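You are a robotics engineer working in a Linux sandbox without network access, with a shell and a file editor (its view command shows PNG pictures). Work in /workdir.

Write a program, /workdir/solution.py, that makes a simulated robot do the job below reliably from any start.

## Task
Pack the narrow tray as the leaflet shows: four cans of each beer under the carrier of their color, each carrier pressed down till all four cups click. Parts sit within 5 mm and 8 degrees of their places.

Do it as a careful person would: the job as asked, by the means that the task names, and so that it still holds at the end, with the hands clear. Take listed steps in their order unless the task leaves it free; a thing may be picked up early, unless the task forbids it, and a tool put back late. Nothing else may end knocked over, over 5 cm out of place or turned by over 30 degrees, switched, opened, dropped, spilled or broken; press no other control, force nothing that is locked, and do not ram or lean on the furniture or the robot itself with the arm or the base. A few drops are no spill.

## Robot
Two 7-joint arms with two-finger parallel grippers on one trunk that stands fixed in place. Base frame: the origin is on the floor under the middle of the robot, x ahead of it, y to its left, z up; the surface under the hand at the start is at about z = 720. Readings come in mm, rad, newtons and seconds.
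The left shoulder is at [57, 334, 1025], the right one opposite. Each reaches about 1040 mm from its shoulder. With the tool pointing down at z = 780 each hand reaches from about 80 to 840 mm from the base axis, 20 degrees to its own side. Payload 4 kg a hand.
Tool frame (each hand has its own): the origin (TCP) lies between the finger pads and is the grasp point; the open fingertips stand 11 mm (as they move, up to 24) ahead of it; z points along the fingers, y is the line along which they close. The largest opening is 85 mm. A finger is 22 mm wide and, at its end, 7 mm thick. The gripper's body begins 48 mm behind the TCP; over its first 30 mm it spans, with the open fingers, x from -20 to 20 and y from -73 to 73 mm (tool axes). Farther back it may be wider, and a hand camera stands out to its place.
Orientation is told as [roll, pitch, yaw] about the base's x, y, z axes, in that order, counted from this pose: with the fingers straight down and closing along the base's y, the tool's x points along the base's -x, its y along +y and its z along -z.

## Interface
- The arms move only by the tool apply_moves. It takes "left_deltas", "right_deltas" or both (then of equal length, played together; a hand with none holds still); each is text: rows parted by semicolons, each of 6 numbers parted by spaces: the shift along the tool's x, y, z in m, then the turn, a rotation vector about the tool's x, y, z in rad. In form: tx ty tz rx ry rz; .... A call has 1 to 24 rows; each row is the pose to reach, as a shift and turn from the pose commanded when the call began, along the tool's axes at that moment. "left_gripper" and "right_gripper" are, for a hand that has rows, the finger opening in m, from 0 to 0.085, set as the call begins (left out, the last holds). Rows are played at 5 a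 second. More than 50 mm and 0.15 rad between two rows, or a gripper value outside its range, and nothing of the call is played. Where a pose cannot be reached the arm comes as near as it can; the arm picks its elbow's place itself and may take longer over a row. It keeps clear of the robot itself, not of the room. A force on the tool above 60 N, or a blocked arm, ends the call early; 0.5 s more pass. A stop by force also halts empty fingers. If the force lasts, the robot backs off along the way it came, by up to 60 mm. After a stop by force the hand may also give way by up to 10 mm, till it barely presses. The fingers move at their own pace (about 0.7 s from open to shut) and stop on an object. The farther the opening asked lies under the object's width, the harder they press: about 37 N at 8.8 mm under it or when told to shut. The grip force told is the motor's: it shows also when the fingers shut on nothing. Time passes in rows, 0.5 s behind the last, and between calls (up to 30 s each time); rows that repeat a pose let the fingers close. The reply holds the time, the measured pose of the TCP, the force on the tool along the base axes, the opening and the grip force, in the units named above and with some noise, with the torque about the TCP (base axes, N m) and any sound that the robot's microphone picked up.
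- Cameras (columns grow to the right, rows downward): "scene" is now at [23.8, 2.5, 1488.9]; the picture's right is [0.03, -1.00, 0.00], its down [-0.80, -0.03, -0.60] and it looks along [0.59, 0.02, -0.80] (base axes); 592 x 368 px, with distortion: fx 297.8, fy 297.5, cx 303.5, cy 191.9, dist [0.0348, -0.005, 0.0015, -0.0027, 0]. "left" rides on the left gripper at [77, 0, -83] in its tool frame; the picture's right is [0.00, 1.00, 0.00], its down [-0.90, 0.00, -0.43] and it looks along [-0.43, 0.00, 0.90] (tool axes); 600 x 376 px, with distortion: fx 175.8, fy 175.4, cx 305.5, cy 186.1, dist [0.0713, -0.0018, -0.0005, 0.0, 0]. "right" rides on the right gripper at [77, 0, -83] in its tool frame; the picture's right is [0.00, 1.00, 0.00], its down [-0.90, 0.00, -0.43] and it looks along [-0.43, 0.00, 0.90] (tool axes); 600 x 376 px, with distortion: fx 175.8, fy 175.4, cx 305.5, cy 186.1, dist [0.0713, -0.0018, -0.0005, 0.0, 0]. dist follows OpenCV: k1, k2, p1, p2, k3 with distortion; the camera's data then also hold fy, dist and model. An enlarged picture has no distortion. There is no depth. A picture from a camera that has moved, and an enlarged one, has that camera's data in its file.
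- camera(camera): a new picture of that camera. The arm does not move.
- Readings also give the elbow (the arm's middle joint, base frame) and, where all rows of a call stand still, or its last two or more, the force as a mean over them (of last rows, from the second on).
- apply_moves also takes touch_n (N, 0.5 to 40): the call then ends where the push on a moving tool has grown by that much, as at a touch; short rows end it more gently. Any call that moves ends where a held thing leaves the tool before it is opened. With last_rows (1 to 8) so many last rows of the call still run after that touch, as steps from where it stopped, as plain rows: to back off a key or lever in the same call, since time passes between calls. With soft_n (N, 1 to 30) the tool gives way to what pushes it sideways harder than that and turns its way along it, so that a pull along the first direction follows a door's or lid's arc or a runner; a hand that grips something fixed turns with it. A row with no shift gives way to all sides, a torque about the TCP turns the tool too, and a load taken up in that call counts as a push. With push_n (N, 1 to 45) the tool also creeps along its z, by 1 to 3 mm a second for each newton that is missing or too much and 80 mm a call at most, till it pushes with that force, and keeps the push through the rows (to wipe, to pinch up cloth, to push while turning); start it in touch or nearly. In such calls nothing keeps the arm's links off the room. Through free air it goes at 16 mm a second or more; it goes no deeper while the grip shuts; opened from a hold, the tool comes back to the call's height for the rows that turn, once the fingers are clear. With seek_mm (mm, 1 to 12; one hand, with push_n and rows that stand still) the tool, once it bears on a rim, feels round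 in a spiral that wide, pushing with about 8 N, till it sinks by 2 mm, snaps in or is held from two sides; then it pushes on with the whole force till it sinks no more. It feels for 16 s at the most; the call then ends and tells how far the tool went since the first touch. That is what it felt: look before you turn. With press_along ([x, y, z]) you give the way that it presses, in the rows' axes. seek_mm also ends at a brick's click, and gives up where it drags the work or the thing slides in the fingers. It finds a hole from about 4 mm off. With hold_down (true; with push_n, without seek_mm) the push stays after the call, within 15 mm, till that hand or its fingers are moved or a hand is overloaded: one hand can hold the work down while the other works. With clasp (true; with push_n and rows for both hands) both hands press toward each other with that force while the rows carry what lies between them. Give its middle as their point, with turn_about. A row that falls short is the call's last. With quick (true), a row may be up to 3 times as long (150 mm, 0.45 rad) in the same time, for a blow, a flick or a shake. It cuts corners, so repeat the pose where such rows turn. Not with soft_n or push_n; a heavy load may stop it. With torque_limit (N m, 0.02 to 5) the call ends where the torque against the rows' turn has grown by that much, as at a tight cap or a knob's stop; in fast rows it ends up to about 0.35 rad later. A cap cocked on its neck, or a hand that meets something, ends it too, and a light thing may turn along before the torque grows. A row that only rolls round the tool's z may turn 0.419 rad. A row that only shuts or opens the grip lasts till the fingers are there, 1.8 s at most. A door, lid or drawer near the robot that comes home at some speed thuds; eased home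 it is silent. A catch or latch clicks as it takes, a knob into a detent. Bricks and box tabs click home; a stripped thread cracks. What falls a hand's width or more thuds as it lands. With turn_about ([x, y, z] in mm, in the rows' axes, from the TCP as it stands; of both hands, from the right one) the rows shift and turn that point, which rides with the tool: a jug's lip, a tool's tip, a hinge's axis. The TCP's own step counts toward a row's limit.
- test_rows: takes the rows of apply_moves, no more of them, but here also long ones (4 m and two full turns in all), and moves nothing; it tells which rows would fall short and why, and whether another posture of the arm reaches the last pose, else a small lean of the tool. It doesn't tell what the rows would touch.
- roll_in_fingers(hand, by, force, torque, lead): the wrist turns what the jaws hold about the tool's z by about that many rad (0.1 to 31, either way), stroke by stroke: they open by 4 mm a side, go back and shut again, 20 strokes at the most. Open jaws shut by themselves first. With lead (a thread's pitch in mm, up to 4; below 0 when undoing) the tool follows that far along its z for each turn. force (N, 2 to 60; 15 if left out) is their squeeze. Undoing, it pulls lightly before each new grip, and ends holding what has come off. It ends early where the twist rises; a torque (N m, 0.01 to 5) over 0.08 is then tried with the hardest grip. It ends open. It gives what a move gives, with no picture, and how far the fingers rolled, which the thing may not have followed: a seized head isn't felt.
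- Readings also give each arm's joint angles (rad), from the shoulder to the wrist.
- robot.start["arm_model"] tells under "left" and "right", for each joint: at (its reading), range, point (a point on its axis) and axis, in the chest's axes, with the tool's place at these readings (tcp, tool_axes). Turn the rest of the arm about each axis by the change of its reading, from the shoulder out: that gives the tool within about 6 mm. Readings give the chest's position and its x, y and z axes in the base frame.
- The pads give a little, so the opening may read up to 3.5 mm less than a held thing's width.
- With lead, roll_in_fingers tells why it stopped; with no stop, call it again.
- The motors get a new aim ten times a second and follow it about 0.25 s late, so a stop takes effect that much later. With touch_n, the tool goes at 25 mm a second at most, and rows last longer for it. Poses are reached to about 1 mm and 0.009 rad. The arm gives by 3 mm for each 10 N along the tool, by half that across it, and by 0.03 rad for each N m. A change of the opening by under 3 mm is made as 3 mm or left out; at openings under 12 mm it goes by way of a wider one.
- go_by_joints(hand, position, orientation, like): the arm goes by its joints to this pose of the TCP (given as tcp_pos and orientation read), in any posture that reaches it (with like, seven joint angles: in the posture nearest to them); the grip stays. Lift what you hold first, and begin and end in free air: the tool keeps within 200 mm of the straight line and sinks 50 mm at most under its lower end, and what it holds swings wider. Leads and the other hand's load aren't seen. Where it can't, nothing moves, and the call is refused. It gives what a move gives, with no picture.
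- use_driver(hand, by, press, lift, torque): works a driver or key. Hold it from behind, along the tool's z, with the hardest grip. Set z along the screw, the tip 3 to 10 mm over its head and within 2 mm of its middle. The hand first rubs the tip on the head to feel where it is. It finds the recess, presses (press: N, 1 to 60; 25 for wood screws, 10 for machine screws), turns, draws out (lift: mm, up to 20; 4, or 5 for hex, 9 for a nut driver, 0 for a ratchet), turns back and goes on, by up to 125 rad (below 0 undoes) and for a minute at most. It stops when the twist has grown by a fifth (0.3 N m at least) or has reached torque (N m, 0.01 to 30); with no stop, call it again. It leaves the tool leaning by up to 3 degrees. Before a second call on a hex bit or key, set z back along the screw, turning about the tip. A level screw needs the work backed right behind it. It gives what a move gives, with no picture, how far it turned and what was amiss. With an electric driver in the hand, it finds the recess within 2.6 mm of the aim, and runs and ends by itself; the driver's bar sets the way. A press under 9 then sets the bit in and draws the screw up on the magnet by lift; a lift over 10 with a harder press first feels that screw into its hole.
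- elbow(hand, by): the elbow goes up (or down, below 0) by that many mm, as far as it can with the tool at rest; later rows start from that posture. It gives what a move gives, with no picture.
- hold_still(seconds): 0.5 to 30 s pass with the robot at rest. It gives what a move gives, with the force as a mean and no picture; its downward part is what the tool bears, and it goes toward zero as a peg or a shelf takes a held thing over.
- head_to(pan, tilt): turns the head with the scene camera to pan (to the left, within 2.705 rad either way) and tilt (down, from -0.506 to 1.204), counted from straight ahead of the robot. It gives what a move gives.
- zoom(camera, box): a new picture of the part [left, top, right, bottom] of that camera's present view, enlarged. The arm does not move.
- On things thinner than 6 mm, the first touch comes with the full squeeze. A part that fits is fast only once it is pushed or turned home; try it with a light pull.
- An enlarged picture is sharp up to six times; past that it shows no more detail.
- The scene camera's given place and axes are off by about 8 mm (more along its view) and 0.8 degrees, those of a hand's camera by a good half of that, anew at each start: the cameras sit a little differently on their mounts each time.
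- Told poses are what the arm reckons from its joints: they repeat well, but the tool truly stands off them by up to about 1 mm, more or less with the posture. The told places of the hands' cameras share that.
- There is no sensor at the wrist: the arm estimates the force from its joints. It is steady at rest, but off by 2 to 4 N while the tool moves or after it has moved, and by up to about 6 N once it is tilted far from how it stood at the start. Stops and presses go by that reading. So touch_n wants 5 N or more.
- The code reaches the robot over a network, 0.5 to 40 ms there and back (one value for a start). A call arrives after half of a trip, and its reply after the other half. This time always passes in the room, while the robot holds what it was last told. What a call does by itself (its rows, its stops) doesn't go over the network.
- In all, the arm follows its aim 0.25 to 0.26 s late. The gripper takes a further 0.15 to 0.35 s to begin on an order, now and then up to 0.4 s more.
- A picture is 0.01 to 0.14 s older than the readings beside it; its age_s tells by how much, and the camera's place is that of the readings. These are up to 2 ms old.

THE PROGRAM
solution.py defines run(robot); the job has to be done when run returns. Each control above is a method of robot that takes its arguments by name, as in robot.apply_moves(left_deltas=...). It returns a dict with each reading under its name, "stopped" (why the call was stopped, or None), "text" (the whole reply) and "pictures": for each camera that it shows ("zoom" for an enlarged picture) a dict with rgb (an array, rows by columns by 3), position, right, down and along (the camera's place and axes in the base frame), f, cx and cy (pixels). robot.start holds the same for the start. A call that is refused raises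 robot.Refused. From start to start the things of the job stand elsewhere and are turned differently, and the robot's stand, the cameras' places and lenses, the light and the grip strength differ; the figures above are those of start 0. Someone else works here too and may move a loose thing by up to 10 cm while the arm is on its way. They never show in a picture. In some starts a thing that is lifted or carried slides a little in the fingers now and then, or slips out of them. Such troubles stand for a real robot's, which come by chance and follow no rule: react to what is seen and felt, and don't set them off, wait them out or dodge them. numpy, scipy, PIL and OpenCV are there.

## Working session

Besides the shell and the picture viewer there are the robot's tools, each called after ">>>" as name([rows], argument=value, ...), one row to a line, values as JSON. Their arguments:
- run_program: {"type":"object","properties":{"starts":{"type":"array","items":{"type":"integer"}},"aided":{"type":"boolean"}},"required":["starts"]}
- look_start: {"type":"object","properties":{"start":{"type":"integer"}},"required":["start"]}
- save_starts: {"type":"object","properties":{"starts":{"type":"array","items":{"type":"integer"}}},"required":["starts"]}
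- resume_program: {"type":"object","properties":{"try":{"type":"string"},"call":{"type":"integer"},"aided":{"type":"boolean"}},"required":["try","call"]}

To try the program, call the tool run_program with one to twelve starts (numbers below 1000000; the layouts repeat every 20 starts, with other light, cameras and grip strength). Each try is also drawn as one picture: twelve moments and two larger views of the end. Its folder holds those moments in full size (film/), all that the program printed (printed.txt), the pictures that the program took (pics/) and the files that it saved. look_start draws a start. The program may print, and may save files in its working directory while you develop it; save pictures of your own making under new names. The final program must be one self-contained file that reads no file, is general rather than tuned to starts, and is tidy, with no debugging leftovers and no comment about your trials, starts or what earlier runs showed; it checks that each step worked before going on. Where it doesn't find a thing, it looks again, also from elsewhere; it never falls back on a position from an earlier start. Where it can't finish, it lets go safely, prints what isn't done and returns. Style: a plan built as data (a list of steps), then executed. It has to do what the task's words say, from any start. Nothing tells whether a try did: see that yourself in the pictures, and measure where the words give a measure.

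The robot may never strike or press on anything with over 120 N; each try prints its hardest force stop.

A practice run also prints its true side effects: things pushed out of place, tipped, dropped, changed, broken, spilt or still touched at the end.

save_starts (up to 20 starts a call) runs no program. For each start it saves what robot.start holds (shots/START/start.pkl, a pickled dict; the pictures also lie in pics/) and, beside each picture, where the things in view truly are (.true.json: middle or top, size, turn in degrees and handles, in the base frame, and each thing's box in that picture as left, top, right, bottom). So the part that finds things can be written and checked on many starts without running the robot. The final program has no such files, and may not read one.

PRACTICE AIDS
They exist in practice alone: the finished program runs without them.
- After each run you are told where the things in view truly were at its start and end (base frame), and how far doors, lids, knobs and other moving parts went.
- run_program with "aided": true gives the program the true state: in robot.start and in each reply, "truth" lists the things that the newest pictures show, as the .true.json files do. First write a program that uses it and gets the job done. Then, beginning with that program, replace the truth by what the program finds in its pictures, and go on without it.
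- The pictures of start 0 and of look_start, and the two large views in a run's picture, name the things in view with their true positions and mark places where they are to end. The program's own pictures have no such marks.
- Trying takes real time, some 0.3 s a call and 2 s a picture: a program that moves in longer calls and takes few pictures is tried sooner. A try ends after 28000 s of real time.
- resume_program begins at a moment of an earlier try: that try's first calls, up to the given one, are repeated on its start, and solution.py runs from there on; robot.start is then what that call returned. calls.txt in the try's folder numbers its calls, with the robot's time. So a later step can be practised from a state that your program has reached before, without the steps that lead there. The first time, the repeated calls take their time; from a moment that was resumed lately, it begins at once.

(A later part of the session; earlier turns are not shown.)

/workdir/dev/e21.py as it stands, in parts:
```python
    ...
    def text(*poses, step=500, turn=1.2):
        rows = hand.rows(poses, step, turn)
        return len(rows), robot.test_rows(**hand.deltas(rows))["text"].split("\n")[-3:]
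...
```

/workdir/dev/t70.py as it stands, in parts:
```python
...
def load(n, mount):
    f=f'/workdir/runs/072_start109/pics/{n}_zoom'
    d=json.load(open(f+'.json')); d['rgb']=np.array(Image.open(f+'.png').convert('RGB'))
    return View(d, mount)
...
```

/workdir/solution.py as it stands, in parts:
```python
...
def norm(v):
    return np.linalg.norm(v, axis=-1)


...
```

```bash
cd /workdir/dev; cat p8_cans.py
```

```text
# ---------------------------------------------------------------- moving cans

WIDE_OPEN, JUST_OPEN, CAN_GRIP = 85.0, 73.0, 54.0
CAN_TILTS = np.radians([0, 8, 14, 20, -8, -14, -20, -25])
DETOUR_COST, HIGH_COST = 8.0, 30.0


@dataclass
class Transfer:
    """A way to take a can along `path`, raised by `rise`, to where its lid is at `target`."""
    cost: float
    hand: Hand
    can: Lid
    target: np.ndarray
    pick: Pose
    drop: Pose
    path: np.ndarray
    rise: float

    def poses(self, lengths, lid_on_tool):
        """The hand's poses after so many mm of the path; the wrist turns evenly on the way."""
        hand, poses = self.hand, []
        ends = self.pick.yaw - hand.heading(self.can.centre), self.drop.yaw - hand.heading(self.target)
        turns = np.interp(lengths, (0, distances(self.path)[-1] + 1e-6), ends)
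        for lid, turn in zip(lifted(along(self.path, lengths), self.can.centre[2] + self.rise), turns):
            pose = Pose(lid, hand.heading(lid) + turn, self.pick.tilt)
            poses.append(pose.shifted(*-pose.axes @ lid_on_tool))
        return poses

    def sketch(self):
        lid_on_tool = (self.can.centre - self.pick.place) @ self.pick.axes
        return self.poses(np.linspace(0, distances(self.path)[-1], 8), lid_on_tool)

    def repeats(self, other):
        return (self.hand is other.hand and self.pick.tilt == other.pick.tilt
                and norm(self.path[[0, -1]] - other.path[[0, -1]]).max() < 6)


@dataclass
class HeldCan:
    """`lid` and the upward `axis` are in the tool's axes; `slide` is how far it has slid in the fingers."""
    lid: np.ndarray
    axis: np.ndarray
    first_drop: float = 0.0
    slide: float = 0.0

    @property
    def foot(self):
        return self.lid - (CAN_HEIGHT + self.slide) * self.axis


def cheapest(plans):
    return sorted(plans, key=lambda plan: plan.cost)


def least_cost(plans):
    return plans[0].cost if plans else 2 * HIGH_COST


def charged(plans, cost):
    return [replace(plan, cost=plan.cost + cost) for plan in plans]


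def best_pose(place, hand, lid, others, hold, opening, wanted_room, yaws):
    """The best way to have the fingers round the can under `lid`, as (cost, pose), or None. `hold`
    is the tool's tilt and how far the TCP lies below the lid and behind the can's axis."""
    tilt, depth, behind = hold
    outline, others, best = gripper_outline(opening), [other for other in others if norm(other - lid) < 200], None
    poses = [Pose(point, yaw, tilt) for point, yaw in zip(lid - lifted(behind * unit(yaws), depth), yaws)]
    twists = np.array([hand.twist(pose) for pose in poses])
    strains = 0.3 * np.abs(twists - 0.2) + 10 * np.maximum(0, -0.15 - twists)
    for index in np.argsort(strains):
        pose, cost = poses[index], strains[index]
        if best and cost > best[0]:
            break
        slack = min(hand.slack(pose), hand.slack(pose.shifted(z=LOW_RISE)))
        gap = place.gaps(pose.place + outline @ pose.axes.T, others).min() if slack > 0 else 0
        cost += max(0, 25 - slack) / 10 + 6 * max(0, 1 - gap / wanted_room)
        if gap > 2 and (not best or cost < best[0]):
            best = cost, pose
    return best


def roomiest_spot(place, target, others):
    """The spot near a target where a can goes down clear of other cans and of the tray's walls."""
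    if not place.in_tray(target):
        return target[:2]
    spots = target[:2] + trial_grid((5, 0.25), (5, 0.25))
    gaps = np.minimum(can_gaps(spots, others), -place.tray.outside(spots, TRAY_INSIDE - CAN_RADIUS))
    return spots[(np.minimum(gaps, 3.0) - 0.1 * norm(spots - target[:2])).argmax()]


def plan_transfers(place, can, target, others):
    """Each hand's best ways, one for each tilt, to take a can to the target past the other lids."""
    if can_gaps(target, others) < -3.5:
        return []
    spot, routes = roomiest_spot(place, target, others), Routes(place, can.centre, others)
    path, rise, toll = routes.path(spot), LOW_RISE, routes.cost(spot) / 500
    if path is None:
        path, rise, toll = np.array([can.centre[:2], spot]), HIGH_RISE, HIGH_COST
    yaws, plans = place.tray.yaw + np.radians(np.arange(-180, 181, 7.5)), []
    pick_room, drop_room = (finger_room(place, lid, others) for lid in (can.centre, target))
    for hand in place.hands:
        for tilt in CAN_TILTS:
            options = []
            for depth, aside in ((18, 0), (18, 3), (18, -3), (15, 0), (15, 3), (12, 0), (12, 3)):
                hold = tilt, depth, 7 * math.tan(tilt) + aside
                drop = best_pose(place, hand, target, others, hold, *drop_room, yaws)
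                pick = drop and best_pose(place, hand, can.centre, others, hold, *pick_room, yaws)
                if pick:
                    cost = toll + pick[0] + drop[0] + 6 * abs(tilt) + (18 - depth) / 2 + abs(aside) / 3
                    options.append(Transfer(cost, hand, can, target, pick[1], drop[1], path, rise))
            plans += [plan for plan in cheapest(options)[:1] if min(map(hand.slack, plan.sketch())) > 0]
    return cheapest(plans)


def finger_room(place, lid, others):
    """How wide the fingers are opened round a can, and the gap that they should keep from others."""
    return (JUST_OPEN, 4.0) if place.in_tray(lid) or can_gaps(lid, others) < 20 else (WIDE_OPEN, 10.0)


def spare_spots(place, others):
    """Places for a lid where a can may stand on the bare table with room all round."""
    low, high = place.bounds()
    spots = level_grid(low + 15, high - 15, 15.0, place.lid_level).reshape(-1, 3)
    return spots[(can_gaps(spots, others) > 30) & (place.leaflet_gaps(spots) > 30)
                 & (place.tray.outside(spots, TRAY_INSIDE) > CAN_RADIUS + 25)
                 & (place.rack.outside(spots, RACK_SIZE) > CAN_RADIUS + 15)]


def spread(spots, costs, count, spacing=60.0):
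    """The cheapest few spots that lie well apart."""
    chosen = []
    for spot in spots[np.argsort(costs)][:np.isfinite(costs).sum()]:
        if len(chosen) < count and all(norm(spot - other) > spacing for other in chosen):
            chosen.append(spot)
    return chosen


def plan_aside(place, can, keep_free, more_lids=()):
    """Ways to stand a can on a spare spot close by that is well clear of some points."""
    others = [*place.lids(without=can), *more_lids]
    spots, routes = spare_spots(place, others), Routes(place, can.centre, others)
    spots = spots[(can_gaps(spots, keep_free) > LEAST_GAP + 12) & (norm(spots - can.centre) > 15)]
    return cheapest(plan for spot in spread(spots, np.array([routes.cost(spot) for spot in spots]), 3)
                    for plan in plan_transfers(place, can, spot, others))


def plan_clearings(place, can, target, movable):
    """Ways to stand another can aside so that this one has a low way to the target."""
    plans = []
    for blocker in movable:
        others = [lid for lid in place.lids(without=can) if lid is not blocker.centre]
        near = blocker is not can and min(norm(blocker.centre - can.centre), norm(blocker.centre - target)) < 250
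        onward = plan_transfers(place, can, target, others) if near else []
        if least_cost(onward) < HIGH_COST:
            way = along(onward[0].path, np.linspace(0, distances(onward[0].path)[-1], 60))
            plans += charged(plan_aside(place, blocker, way), onward[0].cost + DETOUR_COST)
    return plans


def plan_relays(place, can, target):
    """Ways to stand a can nearer to the target or to both arms, to take it on from there with another
    hand or tilt."""
    others, plans = place.lids(without=can), []
    spots = spare_spots(place, others)

    def nearing(*points):
        far = np.max([norm(np.r_[[can.centre], spots] - point) for point in points], 0)
        return np.where(far[1:] < far[0] - 40, far[1:], np.inf)

    to_target, to_arms = nearing(target), nearing(*(hand.shoulder for hand in place.hands))
    for costs in (to_target, to_target + norm(spots - can.centre), to_arms):
        for spot in spread(spots, costs, 3):
            onward = plan_transfers(place, replace(can, centre=spot), target, others)
            if onward or costs is to_arms:
                plans += charged(plan_transfers(place, can, spot, others), least_cost(onward) + DETOUR_COST)
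    return plans


def plan_column(place, cans, targets, movable):
    """Ways to put one of the cans at one of a column's targets, the best first; each is also charged
    with the best way that it leaves for the other can and target. Detours come after the easy ways."""
    options = []
    for can in cans:
        for target in targets:
            later = 0
            if len(cans) > 1 and len(targets) > 1:
                second, last = cans[can is cans[0]], targets[target is targets[0]]
                others = [lid for lid in place.lids(without=can) if lid is not second.centre] + [target]
                later = least_cost(plan_transfers(place, second, last, others) or charged(
                    plan_transfers(place, replace(second, centre=last), last, others), 2 * DETOUR_COST))
            options.append((can, target, later, plan_transfers(place, can, target, place.lids(without=can))))
    plans = cheapest(plan for _, _, later, ways in options for plan in charged(ways, later))
    while plans and plans[0].cost < min(later for _, _, later, _ in options) + 2 * DETOUR_COST:
        yield plans.pop(0)
    for can, target, later, _ in options:
        plans += charged(plan_clearings(place, can, target, movable) + plan_relays(place, can, target), later)
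    yield from cheapest(plans)


def begin_transfer(place, plans):
    """Brings a hand over the can of the first plan that hasn't failed before and is in reach, also from
    the posture that the arm has there; failing that, all plans get a new chance."""
    for plan in plans:
        hand, hover, way = plan.hand, plan.pick.shifted(z=75), (plan.pick, *plan.sketch(), plan.drop)
        if not any(map(plan.repeats, place.tried)) and hand.reaches(hover, *way):
            place.tried.append(plan)
            debug("plan", plan.hand.name, plan.can.colour, plan.can.centre[:2], plan.target[:2], "cost %.1f yaws %.0f %.0f tilt %.0f rise %.0f" % (plan.cost, math.degrees(plan.pick.yaw), math.degrees(plan.drop.yaw), math.degrees(plan.pick.tilt), plan.rise), plan.can.centre - plan.pick.place, "t", plan.hand.reply["time_s"])
            hand.move(hover, opening=finger_room(place, plan.can.centre, place.lids(without=plan.can))[0])
            if hand.reaches(*way):
                return plan
            debug("not in reach from hover", hand.reading("joint angles"))
            place.park(hand)
        debug("not in reach", plan.hand.name, np.degrees([plan.pick.yaw, plan.drop.yaw, plan.pick.tilt]))
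    place.tried.clear()
    raise Setback("no way is found to move the can")


def seen_drop(hand):
    """How far the held can's lid is seen below where it was taken to be."""
    expected = hand.to_base(hand.load.lid)
    drop = lid_drop(hand.look(around([expected, expected - 12 * UP], 42)), expected)
    if drop is None:
        raise Setback("the can isn't seen in the fingers")
    return drop


def expect_known(place, seen):
    if any(min(norm(lid.centre - np.array(place.lids()))) > 10 for lid in seen):
        debug("unexpected", [l.centre for l in seen])
        raise Setback("the cans don't stand as they did")


def pick_can(place, plan):
    """Closes the fingers on a can, having seen that it and its neighbours still stand as surveyed."""
    hand, known = plan.hand, plan.can.centre
    seen = find_lids(hand.look(around(known, 100)), known[:2] - 130, known[:2] + 130, known[2], 0.6)
    expect_known(place, [lid for lid in seen if lid.share > 0.8])
    lid = next((lid.centre for lid in seen if norm(lid.centre - known) < 8), None)
    if lid is None:
        raise Setback("the can isn't where it was")
    pose = plan.pick.shifted(*(lid - known))
    hand.move(pose.shifted(z=40))
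    if hand.feel(pose, 8.0):
        raise Setback("the fingers met something on the way down to the can")
    hand.centre(pose.axes.T @ (lid - pose.place), lid, within=0.8)
    between_pads = np.array([1.0, 0.0, 1.0])
    hand.take(HeldCan(hand.to_tool(lid) * between_pads, hand.measured()[1][2] * between_pads), CAN_GRIP, 2 * CAN_RADIUS)
    hand.load.first_drop = seen_drop(hand)
    debug(" picked", lid - known, hand.load.first_drop, hand.reading("grip_width"), hand.reading("grasp_force"))
    if abs(hand.load.first_drop) > 3:
        raise Setback("the can doesn't sit well in the fingers")


def carry_can(place, plan):
    """Lifts the held can and takes it along its path: slowly, so that it lands on its foot if it slips."""
    hand, others = plan.hand, place.lids(without=plan.can)
    beside = around(lifted(plan.path, place.lid_level), 110).reshape(-1, 3)
    expect_known(place, find_lids(place.overlook(beside), beside.min(0)[:2], beside.max(0)[:2], place.lid_level))
    lengths, total = [0.0], distances(plan.path)[-1]
    while lengths[-1] < total:
        gap = can_gaps(along(plan.path, lengths[-1] + np.arange(0, 30, 5)), others).min()
        lengths.append(min(total, lengths[-1] + (25.0 if plan.rise == HIGH_RISE else np.clip(gap, 7, 13))))
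    poses = plan.poses(lengths, hand.load.lid)
    poses = [pose.shifted(*-hand.bias * length / max(total, 1)) for pose, length in zip(poses, lengths)]
    hand.carry(poses[1:], 26.0)
    hand.load.slide = seen_drop(hand) - hand.load.first_drop


def lower_can(hand, z, force=8.0, step=10.0):
    """Lowers the held can's foot to a height; tells whether it touched something before."""
    return hand.feel(hand.aim.shifted(z=z - hand.to_base(hand.load.foot)[2]), force, step)


def descend(hand, spot, levels, floor):
    """Lowers the held can over a spot, level by level, until it hangs just above the floor."""
    for level in [*levels, floor + 4]:
        hand.centre(hand.load.foot, spot)
        if level < hand.to_base(hand.load.foot)[2] - 2 and lower_can(hand, level):
            debug(" touched at", hand.to_base(hand.load.foot)[2] - floor, hand.reading("contact_force"))
            hand.load.slide = seen_drop(hand) - hand.load.first_drop
            if hand.to_base(hand.load.foot)[2] > floor + 3:
                raise Setback("the can met something on the way down")
            hand.move(hand.aim.shifted(z=4))
            return


def set_can_down(place, plan):
    """Stands the held can at its target, lets go and draws the fingers up."""
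    hand, tray, others = plan.hand, place.tray, place.lids(without=plan.can)
    floor = plan.target[2] - CAN_HEIGHT
    if place.in_tray(plan.target):
        seen, share = fit_tray(place.overlook(place.tray_outline()), tray, others + [hand.to_base(hand.load.lid)],
                               place.in_tray_axes(place.packed(without=plan.can)))
        debug(" over slot", seen.to_base(tray.to_own(plan.target)) - plan.target[:2], share, "slide", hand.load.slide)
        if share < 0.5 or norm(seen.to_base(tray.to_own(plan.target)) - plan.target[:2]) > 2.5:
            raise Setback("the tray doesn't lie as it did")
    descend(hand, plan.path[-1] - hand.bias, [place.lid_level + 2, tray.centre[2] + 6], floor)
    hand.centre(hand.load.foot, plan.target[:2] - hand.bias)
    touched = lower_can(hand, floor - 7 - max(hand.load.slide, 0), 6.0, 1.5)
    debug(" set", touched, hand.to_base(hand.load.foot) - plan.target + CAN_HEIGHT * UP, hand.bias, hand.reading("contact_force"))
    if not touched:
        raise Setback("the can didn't reach the floor")
    hand.load = None
    hand.grip(finger_room(place, plan.target, others)[0])
    hand.move(hand.aim.shifted(z=60), step=12.0)


def move_can(place, plans):
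    """Carries out one of the plans, and learns from where the can then stands."""
    plan = begin_transfer(place, plans)
    pick_can(place, plan)
    carry_can(place, plan)
    set_can_down(place, plan)
    plan.can.centre = plan.target
    place.survey()
    miss = min((lid[:2] - plan.target[:2] for lid in place.lids()), key=norm)
    if norm(miss) < 4 and place.in_tray(plan.target):
        plan.hand.bias = np.clip(plan.hand.bias + 0.5 * miss, -2, 2)


def column_is_packed(place, column):
    return all(place.seated(column, row) for row in (0, 1))


def pack_column(place, column):
    """Makes one move toward having two cans of the right beer in a column of the tray."""
    settled = [place.seated(earlier, row) for earlier in range(column + 1) for row in (0, 1)]
    movable = [can for can in place.cans if not any(can is other for other in settled)]
    targets = [place.slot(column, row) for row in (0, 1) if not place.seated(column, row)]
    cans = sorted((can for can in movable if can.colour == place.beers[column // 2]),
                  key=lambda can: (not place.in_tray(can.centre), -can.centre[1]))
    if not cans:
        raise Setback(f"no {place.beers[column // 2]} can is seen standing")
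    move_can(place, plan_column(place, cans[:1 if place.in_tray(cans[0].centre) else len(targets)], targets, movable))
```

>>> run_program(starts=[130,131,132,133,134,135,136,137,138,139])

```text
start 130: the program ran to its end; ended at 756 s after 593 calls; force stops 0; side effects: none; picture: runs/077_start130/film.png
truly, at the start (base frame, mm): 
truly, at the end (base frame, mm): narrow can tray middle [552.0, -33.0, 750.0], turned -100.0 degrees; orange can carrier middle [577.0, 98.0, 883.0], turned -100.0 degrees; blue can carrier middle [553.0, -33.0, 883.0], turned -100.0 degrees; white can carrier middle [531.0, -165.0, 883.0], turned -100.0 degrees; amber ale can middle [550.0, 137.0, 802.0], turned 0.0 degrees; amber ale can middle [616.0, 125.0, 802.0], turned -127.0 degrees; amber ale can middle [538.0, 71.0, 802.0], turned 30.0 degrees; amber ale can middle [604.0, 60.0, 802.0], turned -48.0 degrees; pale ale can middle [526.0, 6.0, 802.0], turned 22.0 degrees; pale ale can middle [592.0, -6.0, 802.0], turned 23.0 degrees; pale ale can middle [580.0, -71.0, 802.0], turned 88.0 degrees; pale ale can middle [514.0, -59.0, 802.0], turned -52.0 degrees; wheat beer can middle [504.0, -127.0, 802.0], turned -97.0 degrees; wheat beer can middle [569.0, -138.0, 802.0], turned -77.0 degrees; wheat beer can middle [492.0, -192.0, 802.0], turned -143.0 degrees; wheat beer can middle [558.0, -204.0, 802.0], turned 25.0 degrees
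Setback while trying to stand two cans of their beer in column 1 of the tray: the left hand was stopped: stopped in row 4 (left hand): the held thing left the tool; the commanded pose is now the measured one
The tray is packed and all twelve cups have clicked.

start 131: the program ran to its end; ended at 728 s after 565 calls; force stops 0; side effects: none; picture: runs/077_start131/film.png
truly, at the start (base frame, mm): 
truly, at the end (base frame, mm): narrow can tray middle [551.0, 63.0, 750.0], turned -90.0 degrees; orange can carrier middle [551.0, 197.0, 883.0], turned -89.0 degrees; blue can carrier middle [552.0, 62.0, 883.0], turned -89.0 degrees; white can carrier middle [552.0, -71.0, 883.0], turned -90.0 degrees; amber ale can middle [584.0, 230.0, 802.0], turned -22.0 degrees; amber ale can middle [517.0, 230.0, 802.0], turned -161.0 degrees; amber ale can middle [584.0, 164.0, 802.0], turned 85.0 degrees; amber ale can middle [518.0, 163.0, 802.0], turned 42.0 degrees; pale ale can middle [518.0, 95.0, 802.0], turned 66.0 degrees; pale ale can middle [585.0, 96.0, 802.0], turned 24.0 degrees; pale ale can middle [586.0, 29.0, 802.0], turned 68.0 degrees; pale ale can middle [519.0, 29.0, 802.0], turned 8.0 degrees; wheat beer can middle [585.0, -38.0, 802.0], turned -77.0 degrees; wheat beer can middle [518.0, -38.0, 802.0], turned 146.0 degrees; wheat beer can middle [518.0, -105.0, 802.0], turned -135.0 degrees; wheat beer can middle [585.0, -104.0, 802.0], turned 34.0 degrees
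The tray is packed and all twelve cups have clicked.

start 132: the program ran to its end; ended at 733 s after 582 calls; force stops 0; side effects: none; picture: runs/077_start132/film.png
truly, at the start (base frame, mm): 
truly, at the end (base frame, mm): narrow can tray middle [477.0, -46.0, 750.0], turned -92.0 degrees; orange can carrier middle [481.0, 87.0, 883.0], turned -92.0 degrees; blue can carrier middle [478.0, -47.0, 883.0], turned -91.0 degrees; white can carrier middle [474.0, -180.0, 883.0], turned -91.0 degrees; amber ale can middle [449.0, 121.0, 802.0], turned -14.0 degrees; amber ale can middle [516.0, 119.0, 802.0], turned -170.0 degrees; amber ale can middle [514.0, 53.0, 802.0], turned -59.0 degrees; amber ale can middle [447.0, 54.0, 802.0], turned 60.0 degrees; pale ale can middle [512.0, -15.0, 802.0], turned 96.0 degrees; pale ale can middle [446.0, -13.0, 802.0], turned -99.0 degrees; pale ale can middle [444.0, -80.0, 802.0], turned -133.0 degrees; pale ale can middle [511.0, -81.0, 802.0], turned -40.0 degrees; wheat beer can middle [441.0, -146.0, 802.0], turned -83.0 degrees; wheat beer can middle [508.0, -147.0, 802.0], turned 116.0 degrees; wheat beer can middle [440.0, -213.0, 802.0], turned -126.0 degrees; wheat beer can middle [507.0, -214.0, 802.0], turned -28.0 degrees
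The tray is packed and all twelve cups have clicked.

start 133: the program ran to its end; ended at 754 s after 599 calls; force stops 0; side effects: none; picture: runs/077_start133/film.png
truly, at the start (base frame, mm): 
truly, at the end (base frame, mm): narrow can tray middle [469.0, 29.0, 750.0], turned -91.0 degrees; orange can carrier middle [471.0, 162.0, 883.0], turned -90.0 degrees; blue can carrier middle [470.0, 29.0, 883.0], turned -90.0 degrees; white can carrier middle [468.0, -104.0, 883.0], turned -90.0 degrees; amber ale can middle [438.0, 195.0, 802.0], turned -17.0 degrees; amber ale can middle [504.0, 195.0, 802.0], turned -148.0 degrees; amber ale can middle [437.0, 129.0, 802.0], turned 38.0 degrees; amber ale can middle [504.0, 128.0, 802.0], turned 42.0 degrees; pale ale can middle [504.0, 62.0, 802.0], turned 80.0 degrees; pale ale can middle [437.0, 62.0, 802.0], turned -19.0 degrees; pale ale can middle [504.0, -5.0, 802.0], turned 81.0 degrees; pale ale can middle [437.0, -5.0, 802.0], turned 1.0 degrees; wheat beer can middle [435.0, -71.0, 802.0], turned 163.0 degrees; wheat beer can middle [501.0, -71.0, 802.0], turned 155.0 degrees; wheat beer can middle [501.0, -137.0, 802.0], turned -143.0 degrees; wheat beer can middle [435.0, -137.0, 802.0], turned 8.0 degrees
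Setback while trying to stand two cans of their beer in column 5 of the tray: the left hand was stopped: stopped in row 5 (left hand): the held thing left the tool; the commanded pose is now the measured one
The tray is packed and all twelve cups have clicked.

start 134: the program ran to its end; ended at 747 s after 586 calls; force stops 0; side effects: none; picture: runs/077_start134/film.png
truly, at the start (base frame, mm): 
truly, at the end (base frame, mm): narrow can tray middle [481.0, -90.0, 750.0], turned -90.0 degrees; orange can carrier middle [483.0, 45.0, 883.0], turned -89.0 degrees; blue can carrier middle [481.0, -89.0, 883.0], turned -89.0 degrees; white can carrier middle [481.0, -223.0, 883.0], turned -89.0 degrees; amber ale can middle [448.0, 77.0, 802.0], turned -18.0 degrees; amber ale can middle [515.0, 79.0, 802.0], turned -149.0 degrees; amber ale can middle [450.0, 11.0, 802.0], turned -49.0 degrees; amber ale can middle [517.0, 12.0, 802.0], turned 50.0 degrees; pale ale can middle [514.0, -55.0, 802.0], turned 6.0 degrees; pale ale can middle [447.0, -56.0, 802.0], turned -72.0 degrees; pale ale can middle [515.0, -122.0, 802.0], turned 130.0 degrees; pale ale can middle [449.0, -123.0, 802.0], turned -24.0 degrees; wheat beer can middle [514.0, -189.0, 802.0], turned 129.0 degrees; wheat beer can middle [447.0, -190.0, 802.0], turned 97.0 degrees; wheat beer can middle [449.0, -257.0, 802.0], turned -127.0 degrees; wheat beer can middle [515.0, -256.0, 802.0], turned -11.0 degrees
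The tray is packed and all twelve cups have clicked.

start 135: the program ran to its end; ended at 767 s after 609 calls; force stops 0; side effects: none; picture: runs/077_start135/film.png
truly, at the start (base frame, mm): 
truly, at the end (base frame, mm): narrow can tray middle [495.0, 86.0, 750.0], turned 94.0 degrees; orange can carrier middle [487.0, 218.0, 883.0], turned -85.0 degrees; blue can carrier middle [496.0, 85.0, 883.0], turned -86.0 degrees; white can carrier middle [504.0, -49.0, 883.0], turned -87.0 degrees; amber ale can middle [517.0, 254.0, 802.0], turned -16.0 degrees; amber ale can middle [451.0, 249.0, 802.0], turned -129.0 degrees; amber ale can middle [523.0, 188.0, 802.0], turned 14.0 degrees; amber ale can middle [457.0, 182.0, 802.0], turned 33.0 degrees; pale ale can middle [461.0, 115.0, 802.0], turned -9.0 degrees; pale ale can middle [527.0, 120.0, 802.0], turned 2.0 degrees; pale ale can middle [532.0, 54.0, 802.0], turned 111.0 degrees; pale ale can middle [466.0, 49.0, 802.0], turned -92.0 degrees; wheat beer can middle [469.0, -18.0, 802.0], turned 165.0 degrees; wheat beer can middle [535.0, -14.0, 802.0], turned -127.0 degrees; wheat beer can middle [539.0, -81.0, 802.0], turned -123.0 degrees; wheat beer can middle [472.0, -84.0, 802.0], turned 66.0 degrees
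Setback while trying to stand two cans of their beer in column 3 of the tray: the left hand was stopped: stopped in row 4 (left hand): the held thing left the tool; the commanded pose is now the measured one
Setback while trying to stand two cans of their beer in column 4 of the tray: the right hand was stopped: stopped in row 5 (right hand): the held thing left the tool; the commanded pose is now the measured one
The tray is packed and all twelve cups have clicked.

start 136: the program ran to its end; ended at 762 s after 605 calls; force stops 0; side effects: none; picture: runs/077_start136/film.png
truly, at the start (base frame, mm): 
truly, at the end (base frame, mm): narrow can tray middle [569.0, -41.0, 750.0], turned -95.0 degrees; orange can carrier middle [581.0, 92.0, 883.0], turned -94.0 degrees; blue can carrier middle [569.0, -41.0, 883.0], turned -95.0 degrees; white can carrier middle [558.0, -173.0, 883.0], turned -94.0 degrees; amber ale can middle [551.0, 128.0, 802.0], turned -14.0 degrees; amber ale can middle [617.0, 123.0, 802.0], turned -147.0 degrees; amber ale can middle [546.0, 61.0, 802.0], turned 48.0 degrees; amber ale can middle [612.0, 56.0, 802.0], turned -40.0 degrees; pale ale can middle [539.0, -5.0, 802.0], turned 81.0 degrees; pale ale can middle [606.0, -10.0, 802.0], turned 32.0 degrees; pale ale can middle [533.0, -71.0, 802.0], turned 101.0 degrees; pale ale can middle [600.0, -77.0, 802.0], turned -48.0 degrees; wheat beer can middle [594.0, -143.0, 802.0], turned -41.0 degrees; wheat beer can middle [528.0, -138.0, 802.0], turned 173.0 degrees; wheat beer can middle [589.0, -209.0, 802.0], turned -134.0 degrees; wheat beer can middle [523.0, -204.0, 802.0], turned 59.0 degrees
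Setback while trying to stand two cans of their beer in column 5 of the tray: the left hand was stopped: stopped in row 19 (left hand): the held thing left the tool; the commanded pose is now the measured one
The tray is packed and all twelve cups have clicked.

start 137: the program ran to its end; ended at 742 s after 572 calls; force stops 0; side effects: none; picture: runs/077_start137/film.png
truly, at the start (base frame, mm): 
truly, at the end (base frame, mm): narrow can tray middle [642.0, -47.0, 750.0], turned -89.0 degrees; orange can carrier middle [640.0, 87.0, 883.0], turned -88.0 degrees; blue can carrier middle [642.0, -46.0, 883.0], turned -88.0 degrees; white can carrier middle [646.0, -180.0, 883.0], turned -89.0 degrees; amber ale can middle [672.0, 121.0, 802.0], turned -7.0 degrees; amber ale can middle [606.0, 119.0, 802.0], turned -134.0 degrees; amber ale can middle [607.0, 52.0, 802.0], turned 39.0 degrees; amber ale can middle [674.0, 54.0, 802.0], turned -115.0 degrees; pale ale can middle [674.0, -12.0, 802.0], turned 157.0 degrees; pale ale can middle [608.0, -14.0, 802.0], turned 26.0 degrees; pale ale can middle [677.0, -78.0, 802.0], turned 108.0 degrees; pale ale can middle [610.0, -80.0, 802.0], turned -79.0 degrees; wheat beer can middle [679.0, -146.0, 802.0], turned -90.0 degrees; wheat beer can middle [613.0, -147.0, 802.0], turned 157.0 degrees; wheat beer can middle [680.0, -213.0, 802.0], turned -121.0 degrees; wheat beer can middle [613.0, -214.0, 802.0], turned 47.0 degrees
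The tray is packed and all twelve cups have clicked.

start 138: the program ran to its end; ended at 766 s after 622 calls; force stops 0; side effects: none; picture: runs/077_start138/film.png
truly, at the start (base frame, mm): 
truly, at the end (base frame, mm): narrow can tray middle [479.0, -12.0, 750.0], turned -86.0 degrees; orange can carrier middle [472.0, 122.0, 883.0], turned -86.0 degrees; blue can carrier middle [479.0, -12.0, 883.0], turned -87.0 degrees; white can carrier middle [490.0, -145.0, 883.0], turned -86.0 degrees; amber ale can middle [436.0, 152.0, 802.0], turned -15.0 degrees; amber ale can middle [503.0, 157.0, 802.0], turned -178.0 degrees; amber ale can middle [441.0, 86.0, 802.0], turned 98.0 degrees; amber ale can middle [507.0, 91.0, 802.0], turned 49.0 degrees; pale ale can middle [511.0, 23.0, 802.0], turned 76.0 degrees; pale ale can middle [444.0, 19.0, 802.0], turned -71.0 degrees; pale ale can middle [515.0, -43.0, 802.0], turned 127.0 degrees; pale ale can middle [448.0, -47.0, 802.0], turned -39.0 degrees; wheat beer can middle [521.0, -109.0, 802.0], turned 177.0 degrees; wheat beer can middle [454.0, -114.0, 802.0], turned -173.0 degrees; wheat beer can middle [459.0, -180.0, 802.0], turned -135.0 degrees; wheat beer can middle [526.0, -175.0, 802.0], turned 22.0 degrees
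Setback while trying to stand two cans of their beer in column 3 of the tray: the left hand was stopped: stopped in row 5 (left hand): the held thing left the tool; the commanded pose is now the measured one
Setback while trying to stand two cans of their beer in column 5 of the tray: the left hand was stopped: stopped in row 5 (left hand): the held thing left the tool; the commanded pose is now the measured one
The tray is packed and all twelve cups have clicked.

start 139: the program ran to its end; ended at 773 s after 586 calls; force stops 0; side effects: none; picture: runs/077_start139/film.png
truly, at the start (base frame, mm): 
truly, at the end (base frame, mm): narrow can tray middle [696.0, 1.0, 750.0], turned -91.0 degrees; orange can carrier middle [700.0, 134.0, 883.0], turned -91.0 degrees; blue can carrier middle [698.0, 0.0, 883.0], turned -91.0 degrees; white can carrier middle [694.0, -132.0, 883.0], turned -91.0 degrees; amber ale can middle [734.0, 167.0, 802.0], turned -7.0 degrees; amber ale can middle [668.0, 168.0, 802.0], turned -107.0 degrees; amber ale can middle [733.0, 100.0, 802.0], turned 82.0 degrees; amber ale can middle [667.0, 102.0, 802.0], turned 27.0 degrees; pale ale can middle [731.0, 33.0, 802.0], turned 140.0 degrees; pale ale can middle [665.0, 34.0, 802.0], turned 22.0 degrees; pale ale can middle [730.0, -34.0, 802.0], turned 114.0 degrees; pale ale can middle [664.0, -33.0, 802.0], turned -172.0 degrees; wheat beer can middle [661.0, -99.0, 802.0], turned -177.0 degrees; wheat beer can middle [727.0, -99.0, 802.0], turned -65.0 degrees; wheat beer can middle [660.0, -165.0, 802.0], turned -130.0 degrees; wheat beer can middle [727.0, -166.0, 802.0], turned 115.0 degrees
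The tray is packed and all twelve cups have clicked.
```

```bash
cd /workdir; cat > /tmp/meas.py <<'EOF'
import numpy as np
from scipy.optimize import linear_sum_assignment
# start: tray(x,y,turn); carriers o,b,w (x,y,turn); cans (4 orange, 4 blue, 4 white)
D={
120:((581,7,-87),[(575,141,-88),(582,6,-86),(589,-126,-87)],[607,176,541,173,610,109,543,106,547,38,613,42,551,-29,617,-25,554,-95,620,-91,624,-157,558,-161]),
121:((495,33,81),[(517,165,-98),(495,32,-99),(474,-99,-99)],[489,202,555,193,480,136,546,127,467,70,533,59,457,4,522,-6,446,-61,512,-72,502,-137,436,-127]),
122:((622,-21,-92),[(627,113,-91),(622,-20,-92),(619,-154,-92)],[595,147,662,145,660,79,593,80,656,12,590,14,654,-55,588,-53,587,-119,654,-122,651,-189,584,-186]),
123:((524,97,105),[(490,226,-74),(525,96,-75),(559,-32,-75)],[449,248,513,267,531,203,467,184,548,137,484,119,565,73,501,55,582,9,518,-9,535,-73,599,-56]),
124:((581,-89,-90),[(582,45,-90),(581,-89,-90),(583,-222,-90)],[616,78,549,78,549,11,616,11,614,-55,548,-56,615,-122,548,-122,550,-189,616,-189,549,-255,616,-256]),
125:((541,-24,-87),[(536,110,-86),(542,-23,-87),(549,-157,-87)],[567,146,501,141,505,75,572,79,507,8,574,12,510,-58,577,-55,514,-125,581,-122,517,-192,584,-188]),
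126:((544,-29,-91),[(548,105,-91),(545,-28,-91),(543,-162,-92)],[515,138,582,138,581,71,515,72,513,6,579,4,578,-62,511,-61,577,-129,511,-127,509,-194,575,-196]),
127:((476,50,-86),[(469,183,-86),(477,50,-86),(485,-83,-86)],[433,214,499,219,504,152,438,147,442,81,508,85,446,14,513,19,450,-52,516,-47,454,-118,520,-114]),
128:((512,29,-90),[(512,162,-89),(513,28,-88),(513,-105,-89)],[478,195,545,196,546,129,479,128,546,62,479,61,548,-4,481,-6,480,-72,546,-71,481,-139,547,-138]),
129:((464,54,-91),[(468,188,-92),(465,52,-92),(460,-82,-91)],[503,220,436,222,434,155,501,154,499,84,433,86,497,18,431,20,428,-48,494,-49,426,-114,493,-116]),
130:((552,-33,-100),[(577,98,-100),(553,-33,-100),(531,-165,-100)],[550,137,616,125,538,71,604,60,526,6,592,-6,580,-71,514,-59,504,-127,569,-138,492,-192,558,-204]),
131:((551,63,-90),[(551,197,-89),(552,62,-89),(552,-71,-90)],[584,230,517,230,584,164,518,163,518,95,585,96,586,29,519,29,585,-38,518,-38,518,-105,585,-104]),
132:((477,-46,-92),[(481,87,-92),(478,-47,-91),(474,-180,-91)],[449,121,516,119,514,53,447,54,512,-15,446,-13,444,-80,511,-81,441,-146,508,-147,440,-213,507,-214]),
133:((469,29,-91),[(471,162,-90),(470,29,-90),(468,-104,-90)],[438,195,504,195,437,129,504,128,504,62,437,62,504,-5,437,-5,435,-71,501,-71,501,-137,435,-137]),
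134:((481,-90,-90),[(483,45,-89),(481,-89,-89),(481,-223,-89)],[448,77,515,79,450,11,517,12,514,-55,447,-56,515,-122,449,-123,514,-189,447,-190,449,-257,515,-256]),
135:((495,86,94),[(487,218,-85),(496,85,-86),(504,-49,-87)],[517,254,451,249,523,188,457,182,461,115,527,120,532,54,466,49,469,-18,535,-14,539,-81,472,-84]),
136:((569,-41,-95),[(581,92,-94),(569,-41,-95),(558,-173,-94)],[551,128,617,123,546,61,612,56,539,-5,606,-10,533,-71,600,-77,594,-143,528,-138,589,-209,523,-204]),
137:((642,-47,-89),[(640,87,-88),(642,-46,-88),(646,-180,-89)],[672,121,606,119,607,52,674,54,674,-12,608,-14,677,-78,610,-80,679,-146,613,-147,680,-213,613,-214]),
138:((479,-12,-86),[(472,122,-86),(479,-12,-87),(490,-145,-86)],[436,152,503,157,441,86,507,91,511,23,444,19,515,-43,448,-47,521,-109,454,-114,459,-180,526,-175]),
139:((696,1,-91),[(700,134,-91),(698,0,-91),(694,-132,-91)],[734,167,668,168,733,100,667,102,731,33,665,34,730,-34,664,-33,661,-99,727,-99,660,-165,727,-166]),
}
for s,(t,cs,cans) in D.items():
    a=np.radians((t[2]%180)-90); R=np.array([[np.cos(a),-np.sin(a)],[np.sin(a),np.cos(a)]])
    own=lambda p:(np.array(p,float)-t[:2])@R
    cans=own(np.reshape(cans,(12,2))); worst=0
    for g in range(3):
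        slots=np.array([[(r-.5)*67,(2.5-2*g-c)*67] for r in (0,1) for c in (0,1)])
        d=np.linalg.norm(cans[4*g:4*g+4,None]-slots,axis=2); worst=max(worst,d[linear_sum_assignment(d)].max())
    cw=max(np.linalg.norm(own(c[:2])-(0,(1-g)*134)) for g,c in enumerate(cs))
    ca=max(abs((c[2]-t[2]+45)%90-45) for c in cs)
    print(s,"can %.1f carrier %.1f turn %d"%(worst,cw,ca))
EOF
python3 /tmp/meas.py
python3 - <<'EOF'
from PIL import Image, ImageDraw
import glob
W=Image.new('RGB',(480*4,300*3))
for i,s in enumerate(range(130,140)):
    m=Image.open(sorted(glob.glob(f'/workdir/runs/077_start{s}/film/*.png'))[-1]).convert('RGB').resize((480,298),Image.LANCZOS)
    ImageDraw.Draw(m).text((4,4),str(s),fill=(255,255,0)); W.paste(m,((i%4)*480,(i//4)*300))
W.save('/tmp/ends077.png')
EOF
grep -c "left the tool" runs/075_start*/printed.txt runs/077_start*/printed.txt | tr '\n' ' '; echo; md5sum solution.py runs/077_start130/solution.py runs/075_start120/solution.py; grep -n -i "open(\|pickle\|debug\|truth\|start [0-9]\|trial[ s]" solution.py | head
```

```text
120 can 2.3 carrier 1.4 turn 1
121 can 2.8 carrier 1.1 turn 1
122 can 2.4 carrier 1.9 turn 1
123 can 2.2 carrier 1.4 turn 1
124 can 2.5 carrier 2.2 turn 0
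125 can 2.9 carrier 2.0 turn 1
126 can 2.9 carrier 1.7 turn 1
127 can 2.6 carrier 2.4 turn 0
128 can 2.9 carrier 1.4 turn 2
129 can 3.1 carrier 2.6 turn 1
130 can 2.6 carrier 2.3 turn 0
131 can 1.6 carrier 1.4 turn 1
132 can 2.4 carrier 1.7 turn 1
133 can 2.6 carrier 1.7 turn 1
134 can 2.9 carrier 2.2 turn 1
135 can 3.1 carrier 2.1 turn 1
136 can 2.2 carrier 1.6 turn 1
137 can 2.9 carrier 1.9 turn 1
138 can 2.6 carrier 2.4 turn 1
139 can 2.8 carrier 2.2 turn 0
runs/075_start120/printed.txt:0 runs/075_start121/printed.txt:1 runs/075_start122/printed.txt:0 runs/075_start123/printed.txt:1 runs/075_start124/printed.txt:0 runs/075_start125/printed.txt:1 runs/075_start126/printed.txt:0 runs/075_start127/printed.txt:1 runs/075_start128/printed.txt:0 runs/075_start129/printed.txt:0 runs/077_start130/printed.txt:1 runs/077_start131/printed.txt:0 runs/077_start132/printed.txt:0 runs/077_start133/printed.txt:1 runs/077_start134/printed.txt:0 runs/077_start135/printed.txt:2 runs/077_start136/printed.txt:1 runs/077_start137/printed.txt:0 runs/077_start138/printed.txt:2 runs/077_start139/printed.txt:0 
3d2b80a54e20c0b3e0a2ba3d84802c33  solution.py
3d2b80a54e20c0b3e0a2ba3d84802c33  runs/077_start130/solution.py
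3d2b80a54e20c0b3e0a2ba3d84802c33  runs/075_start120/solution.py
225:def match_edges(view, edges, trials, blur, contrast):
232:    expected, step = trials @ design.T, blur / 3
245:    change = trials[vote[rows, columns].sum(1).argmax()]
299:    for trials in (trial_grid((search, step), (search, step), (2.1, 0.7), (0, 1)), np.zeros((1, 4))):
303:        change, found = match_edges(view, edges, trials, blur, 0.03)
339:        for trials in (trial_grid((1.5, 0.5), (1.5, 0.5), (2.5, 0.5)), np.zeros((1, 3))):
346:            change, found = match_edges(view, edges, trials, 0.5, 0.02)
378:    for trials in (trial_grid(*[(search, step)] * 3), trial_grid(*[(1.0, 0.5)] * 3)):
386:        change, found = match_edges(view, edges, trials, blur, 0.015)
482:    for trials in (coarse, *[trial_grid(*[(size, size)] * 6) for size in (2.0, 1.5, 1.0)], np.zeros((1, 6))):
```

View /tmp/ends077.png

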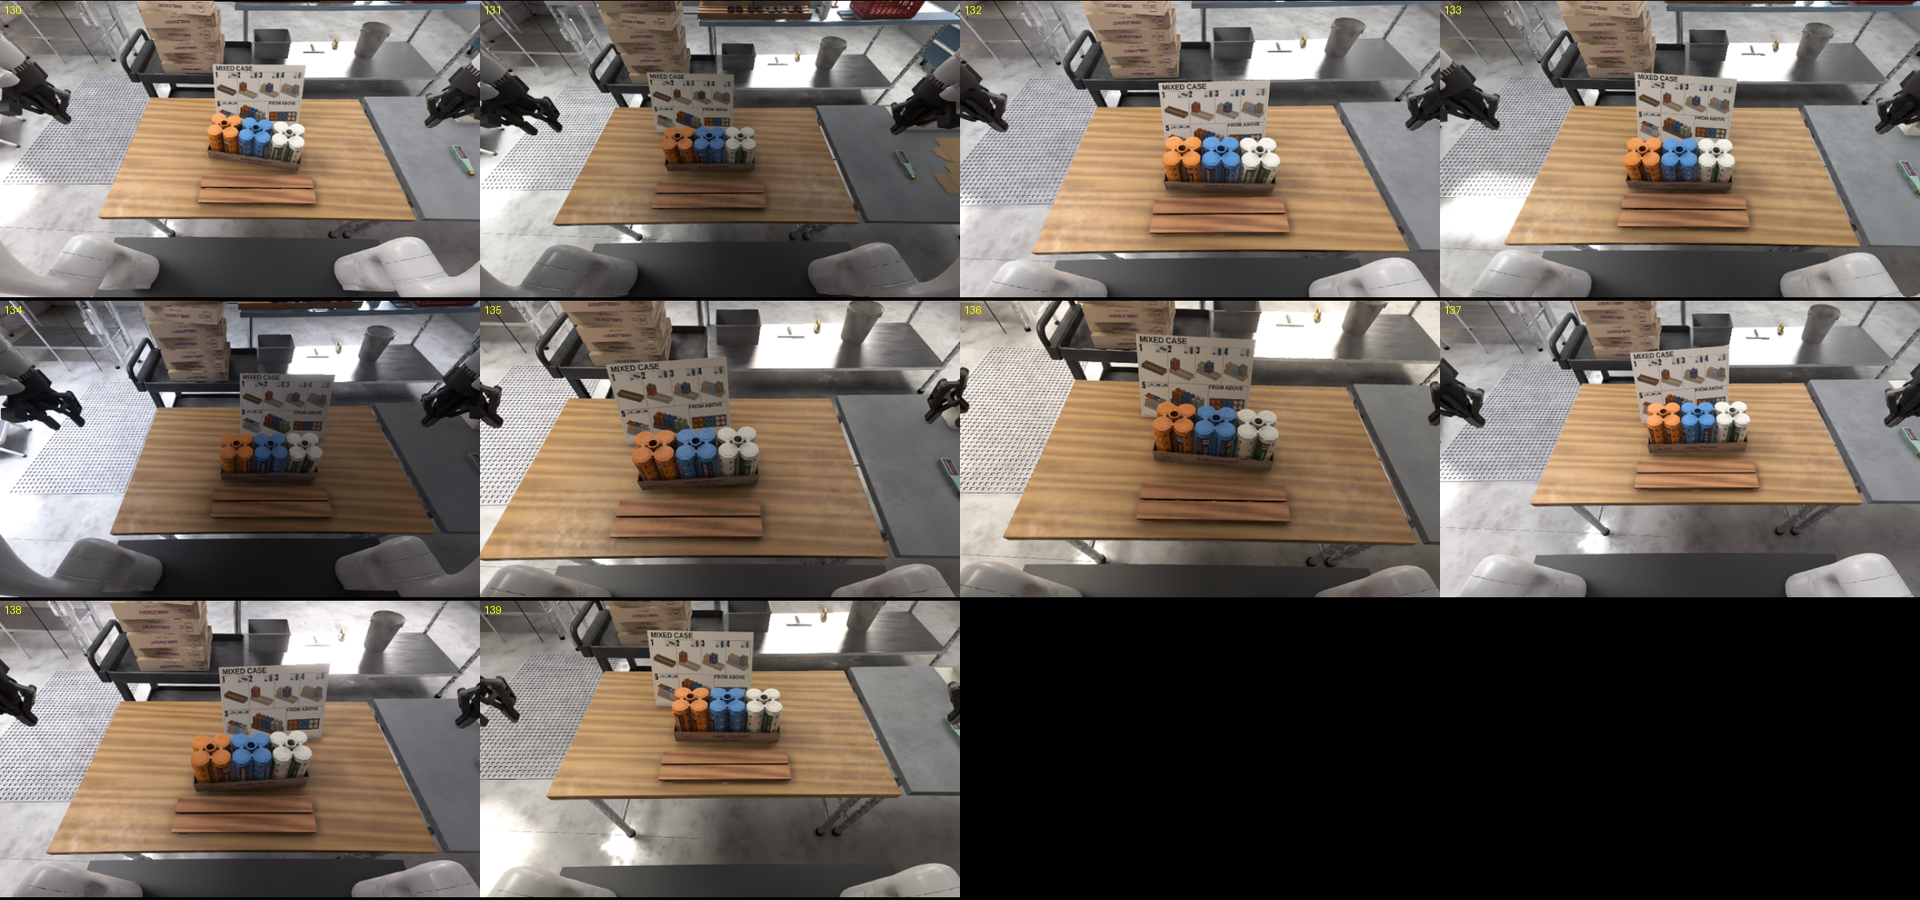

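```bash
cd /workdir; cat runs/075_start127/printed.txt; for r in runs/*_start{7,47,67,87,107}; do [ -d $r ] && echo $r $(wc -l < $r/calls.txt); done; python3 - <<'EOF'
import glob, json, re
from PIL import Image, ImageDraw
import numpy as np
fs=sorted(glob.glob('/workdir/runs/075_start127/pics/*.json'))
head=[f for f in fs if json.load(open(f))['position'][2]>1400]
print(len(fs), len(head))
print([ (f.split('/')[-1][:3], int(json.load(open(f))['f'])) for f in head])
EOF
```

```text
Setback while trying to stand two cans of their beer in column 5 of the tray: the left hand was stopped: stopped in row 14 (left hand): the held thing left the tool; the commanded pose is now the measured one
The tray is packed and all twelve cups have clicked.
runs/014_start7 32
runs/019_start7 33
runs/020_start7 63
runs/021_start7 361
runs/029_start47 649
runs/031_start67 600
runs/046_start87 579
runs/068_start107 627
178 113
[('000', 313), ('011', 313), ('012', 617), ('013', 628), ('014', 614), ('015', 846), ('016', 887), ('017', 796), ('018', 835), ('042', 843), ('066', 470), ('068', 934), ('069', 774), ('070', 810), ('071', 498), ('072', 508), ('084', 1290), ('100', 934), ('101', 674), ('102', 803), ('112', 977), ('117', 934), ('141', 934), ('142', 674), ('143', 803), ('153', 1275), ('156', 934), ('176', 934), ('177', 674), ('178', 803), ('188', 710), ('193', 934), ('206', 934), ('207', 674), ('208', 803), ('219', 596), ('225', 934), ('245', 934), ('246', 674), ('247', 803), ('257', 678), ('263', 934), ('279', 934), ('280', 674), ('281', 803), ('292', 719), ('296', 934), ('310', 934), ('311', 674), ('312', 803), ('322', 1011), ('326', 934), ('343', 934), ('344', 674), ('345', 804), ('355', 611), ('360', 934), ('376', 934), ('377', 674), ('378', 1365), ('390', 509), ('396', 934), ('397',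 674), ('398', 1355), ('399', 631), ('400', 621), ('401', 598), ('402', 828), ('403', 887), ('404', 802), ('415', 397), ('438', 934), ('439', 1895), ('440', 1355), ('441', 631), ('442', 621), ('443', 598), ('452', 739), ('458', 934), ('478', 934), ('479', 1902), ('480', 1355), ('490', 637), ('495', 934), ('511', 934), ('512', 1355), ('521', 1311), ('524', 934), ('548', 934), ('549', 1874), ('558', 1091), ('563', 934), ('584', 498), ('585', 642), ('586', 789), ('605', 498), ('606', 642), ('607', 789), ('630', 498), ('631', 642), ('632', 789), ('648', 498), ('649', 639), ('650', 789), ('673', 498), ('674', 639), ('675', 789), ('695', 498), ('696', 642), ('697', 792), ('720', 498), ('721', 642), ('722', 789)]
```

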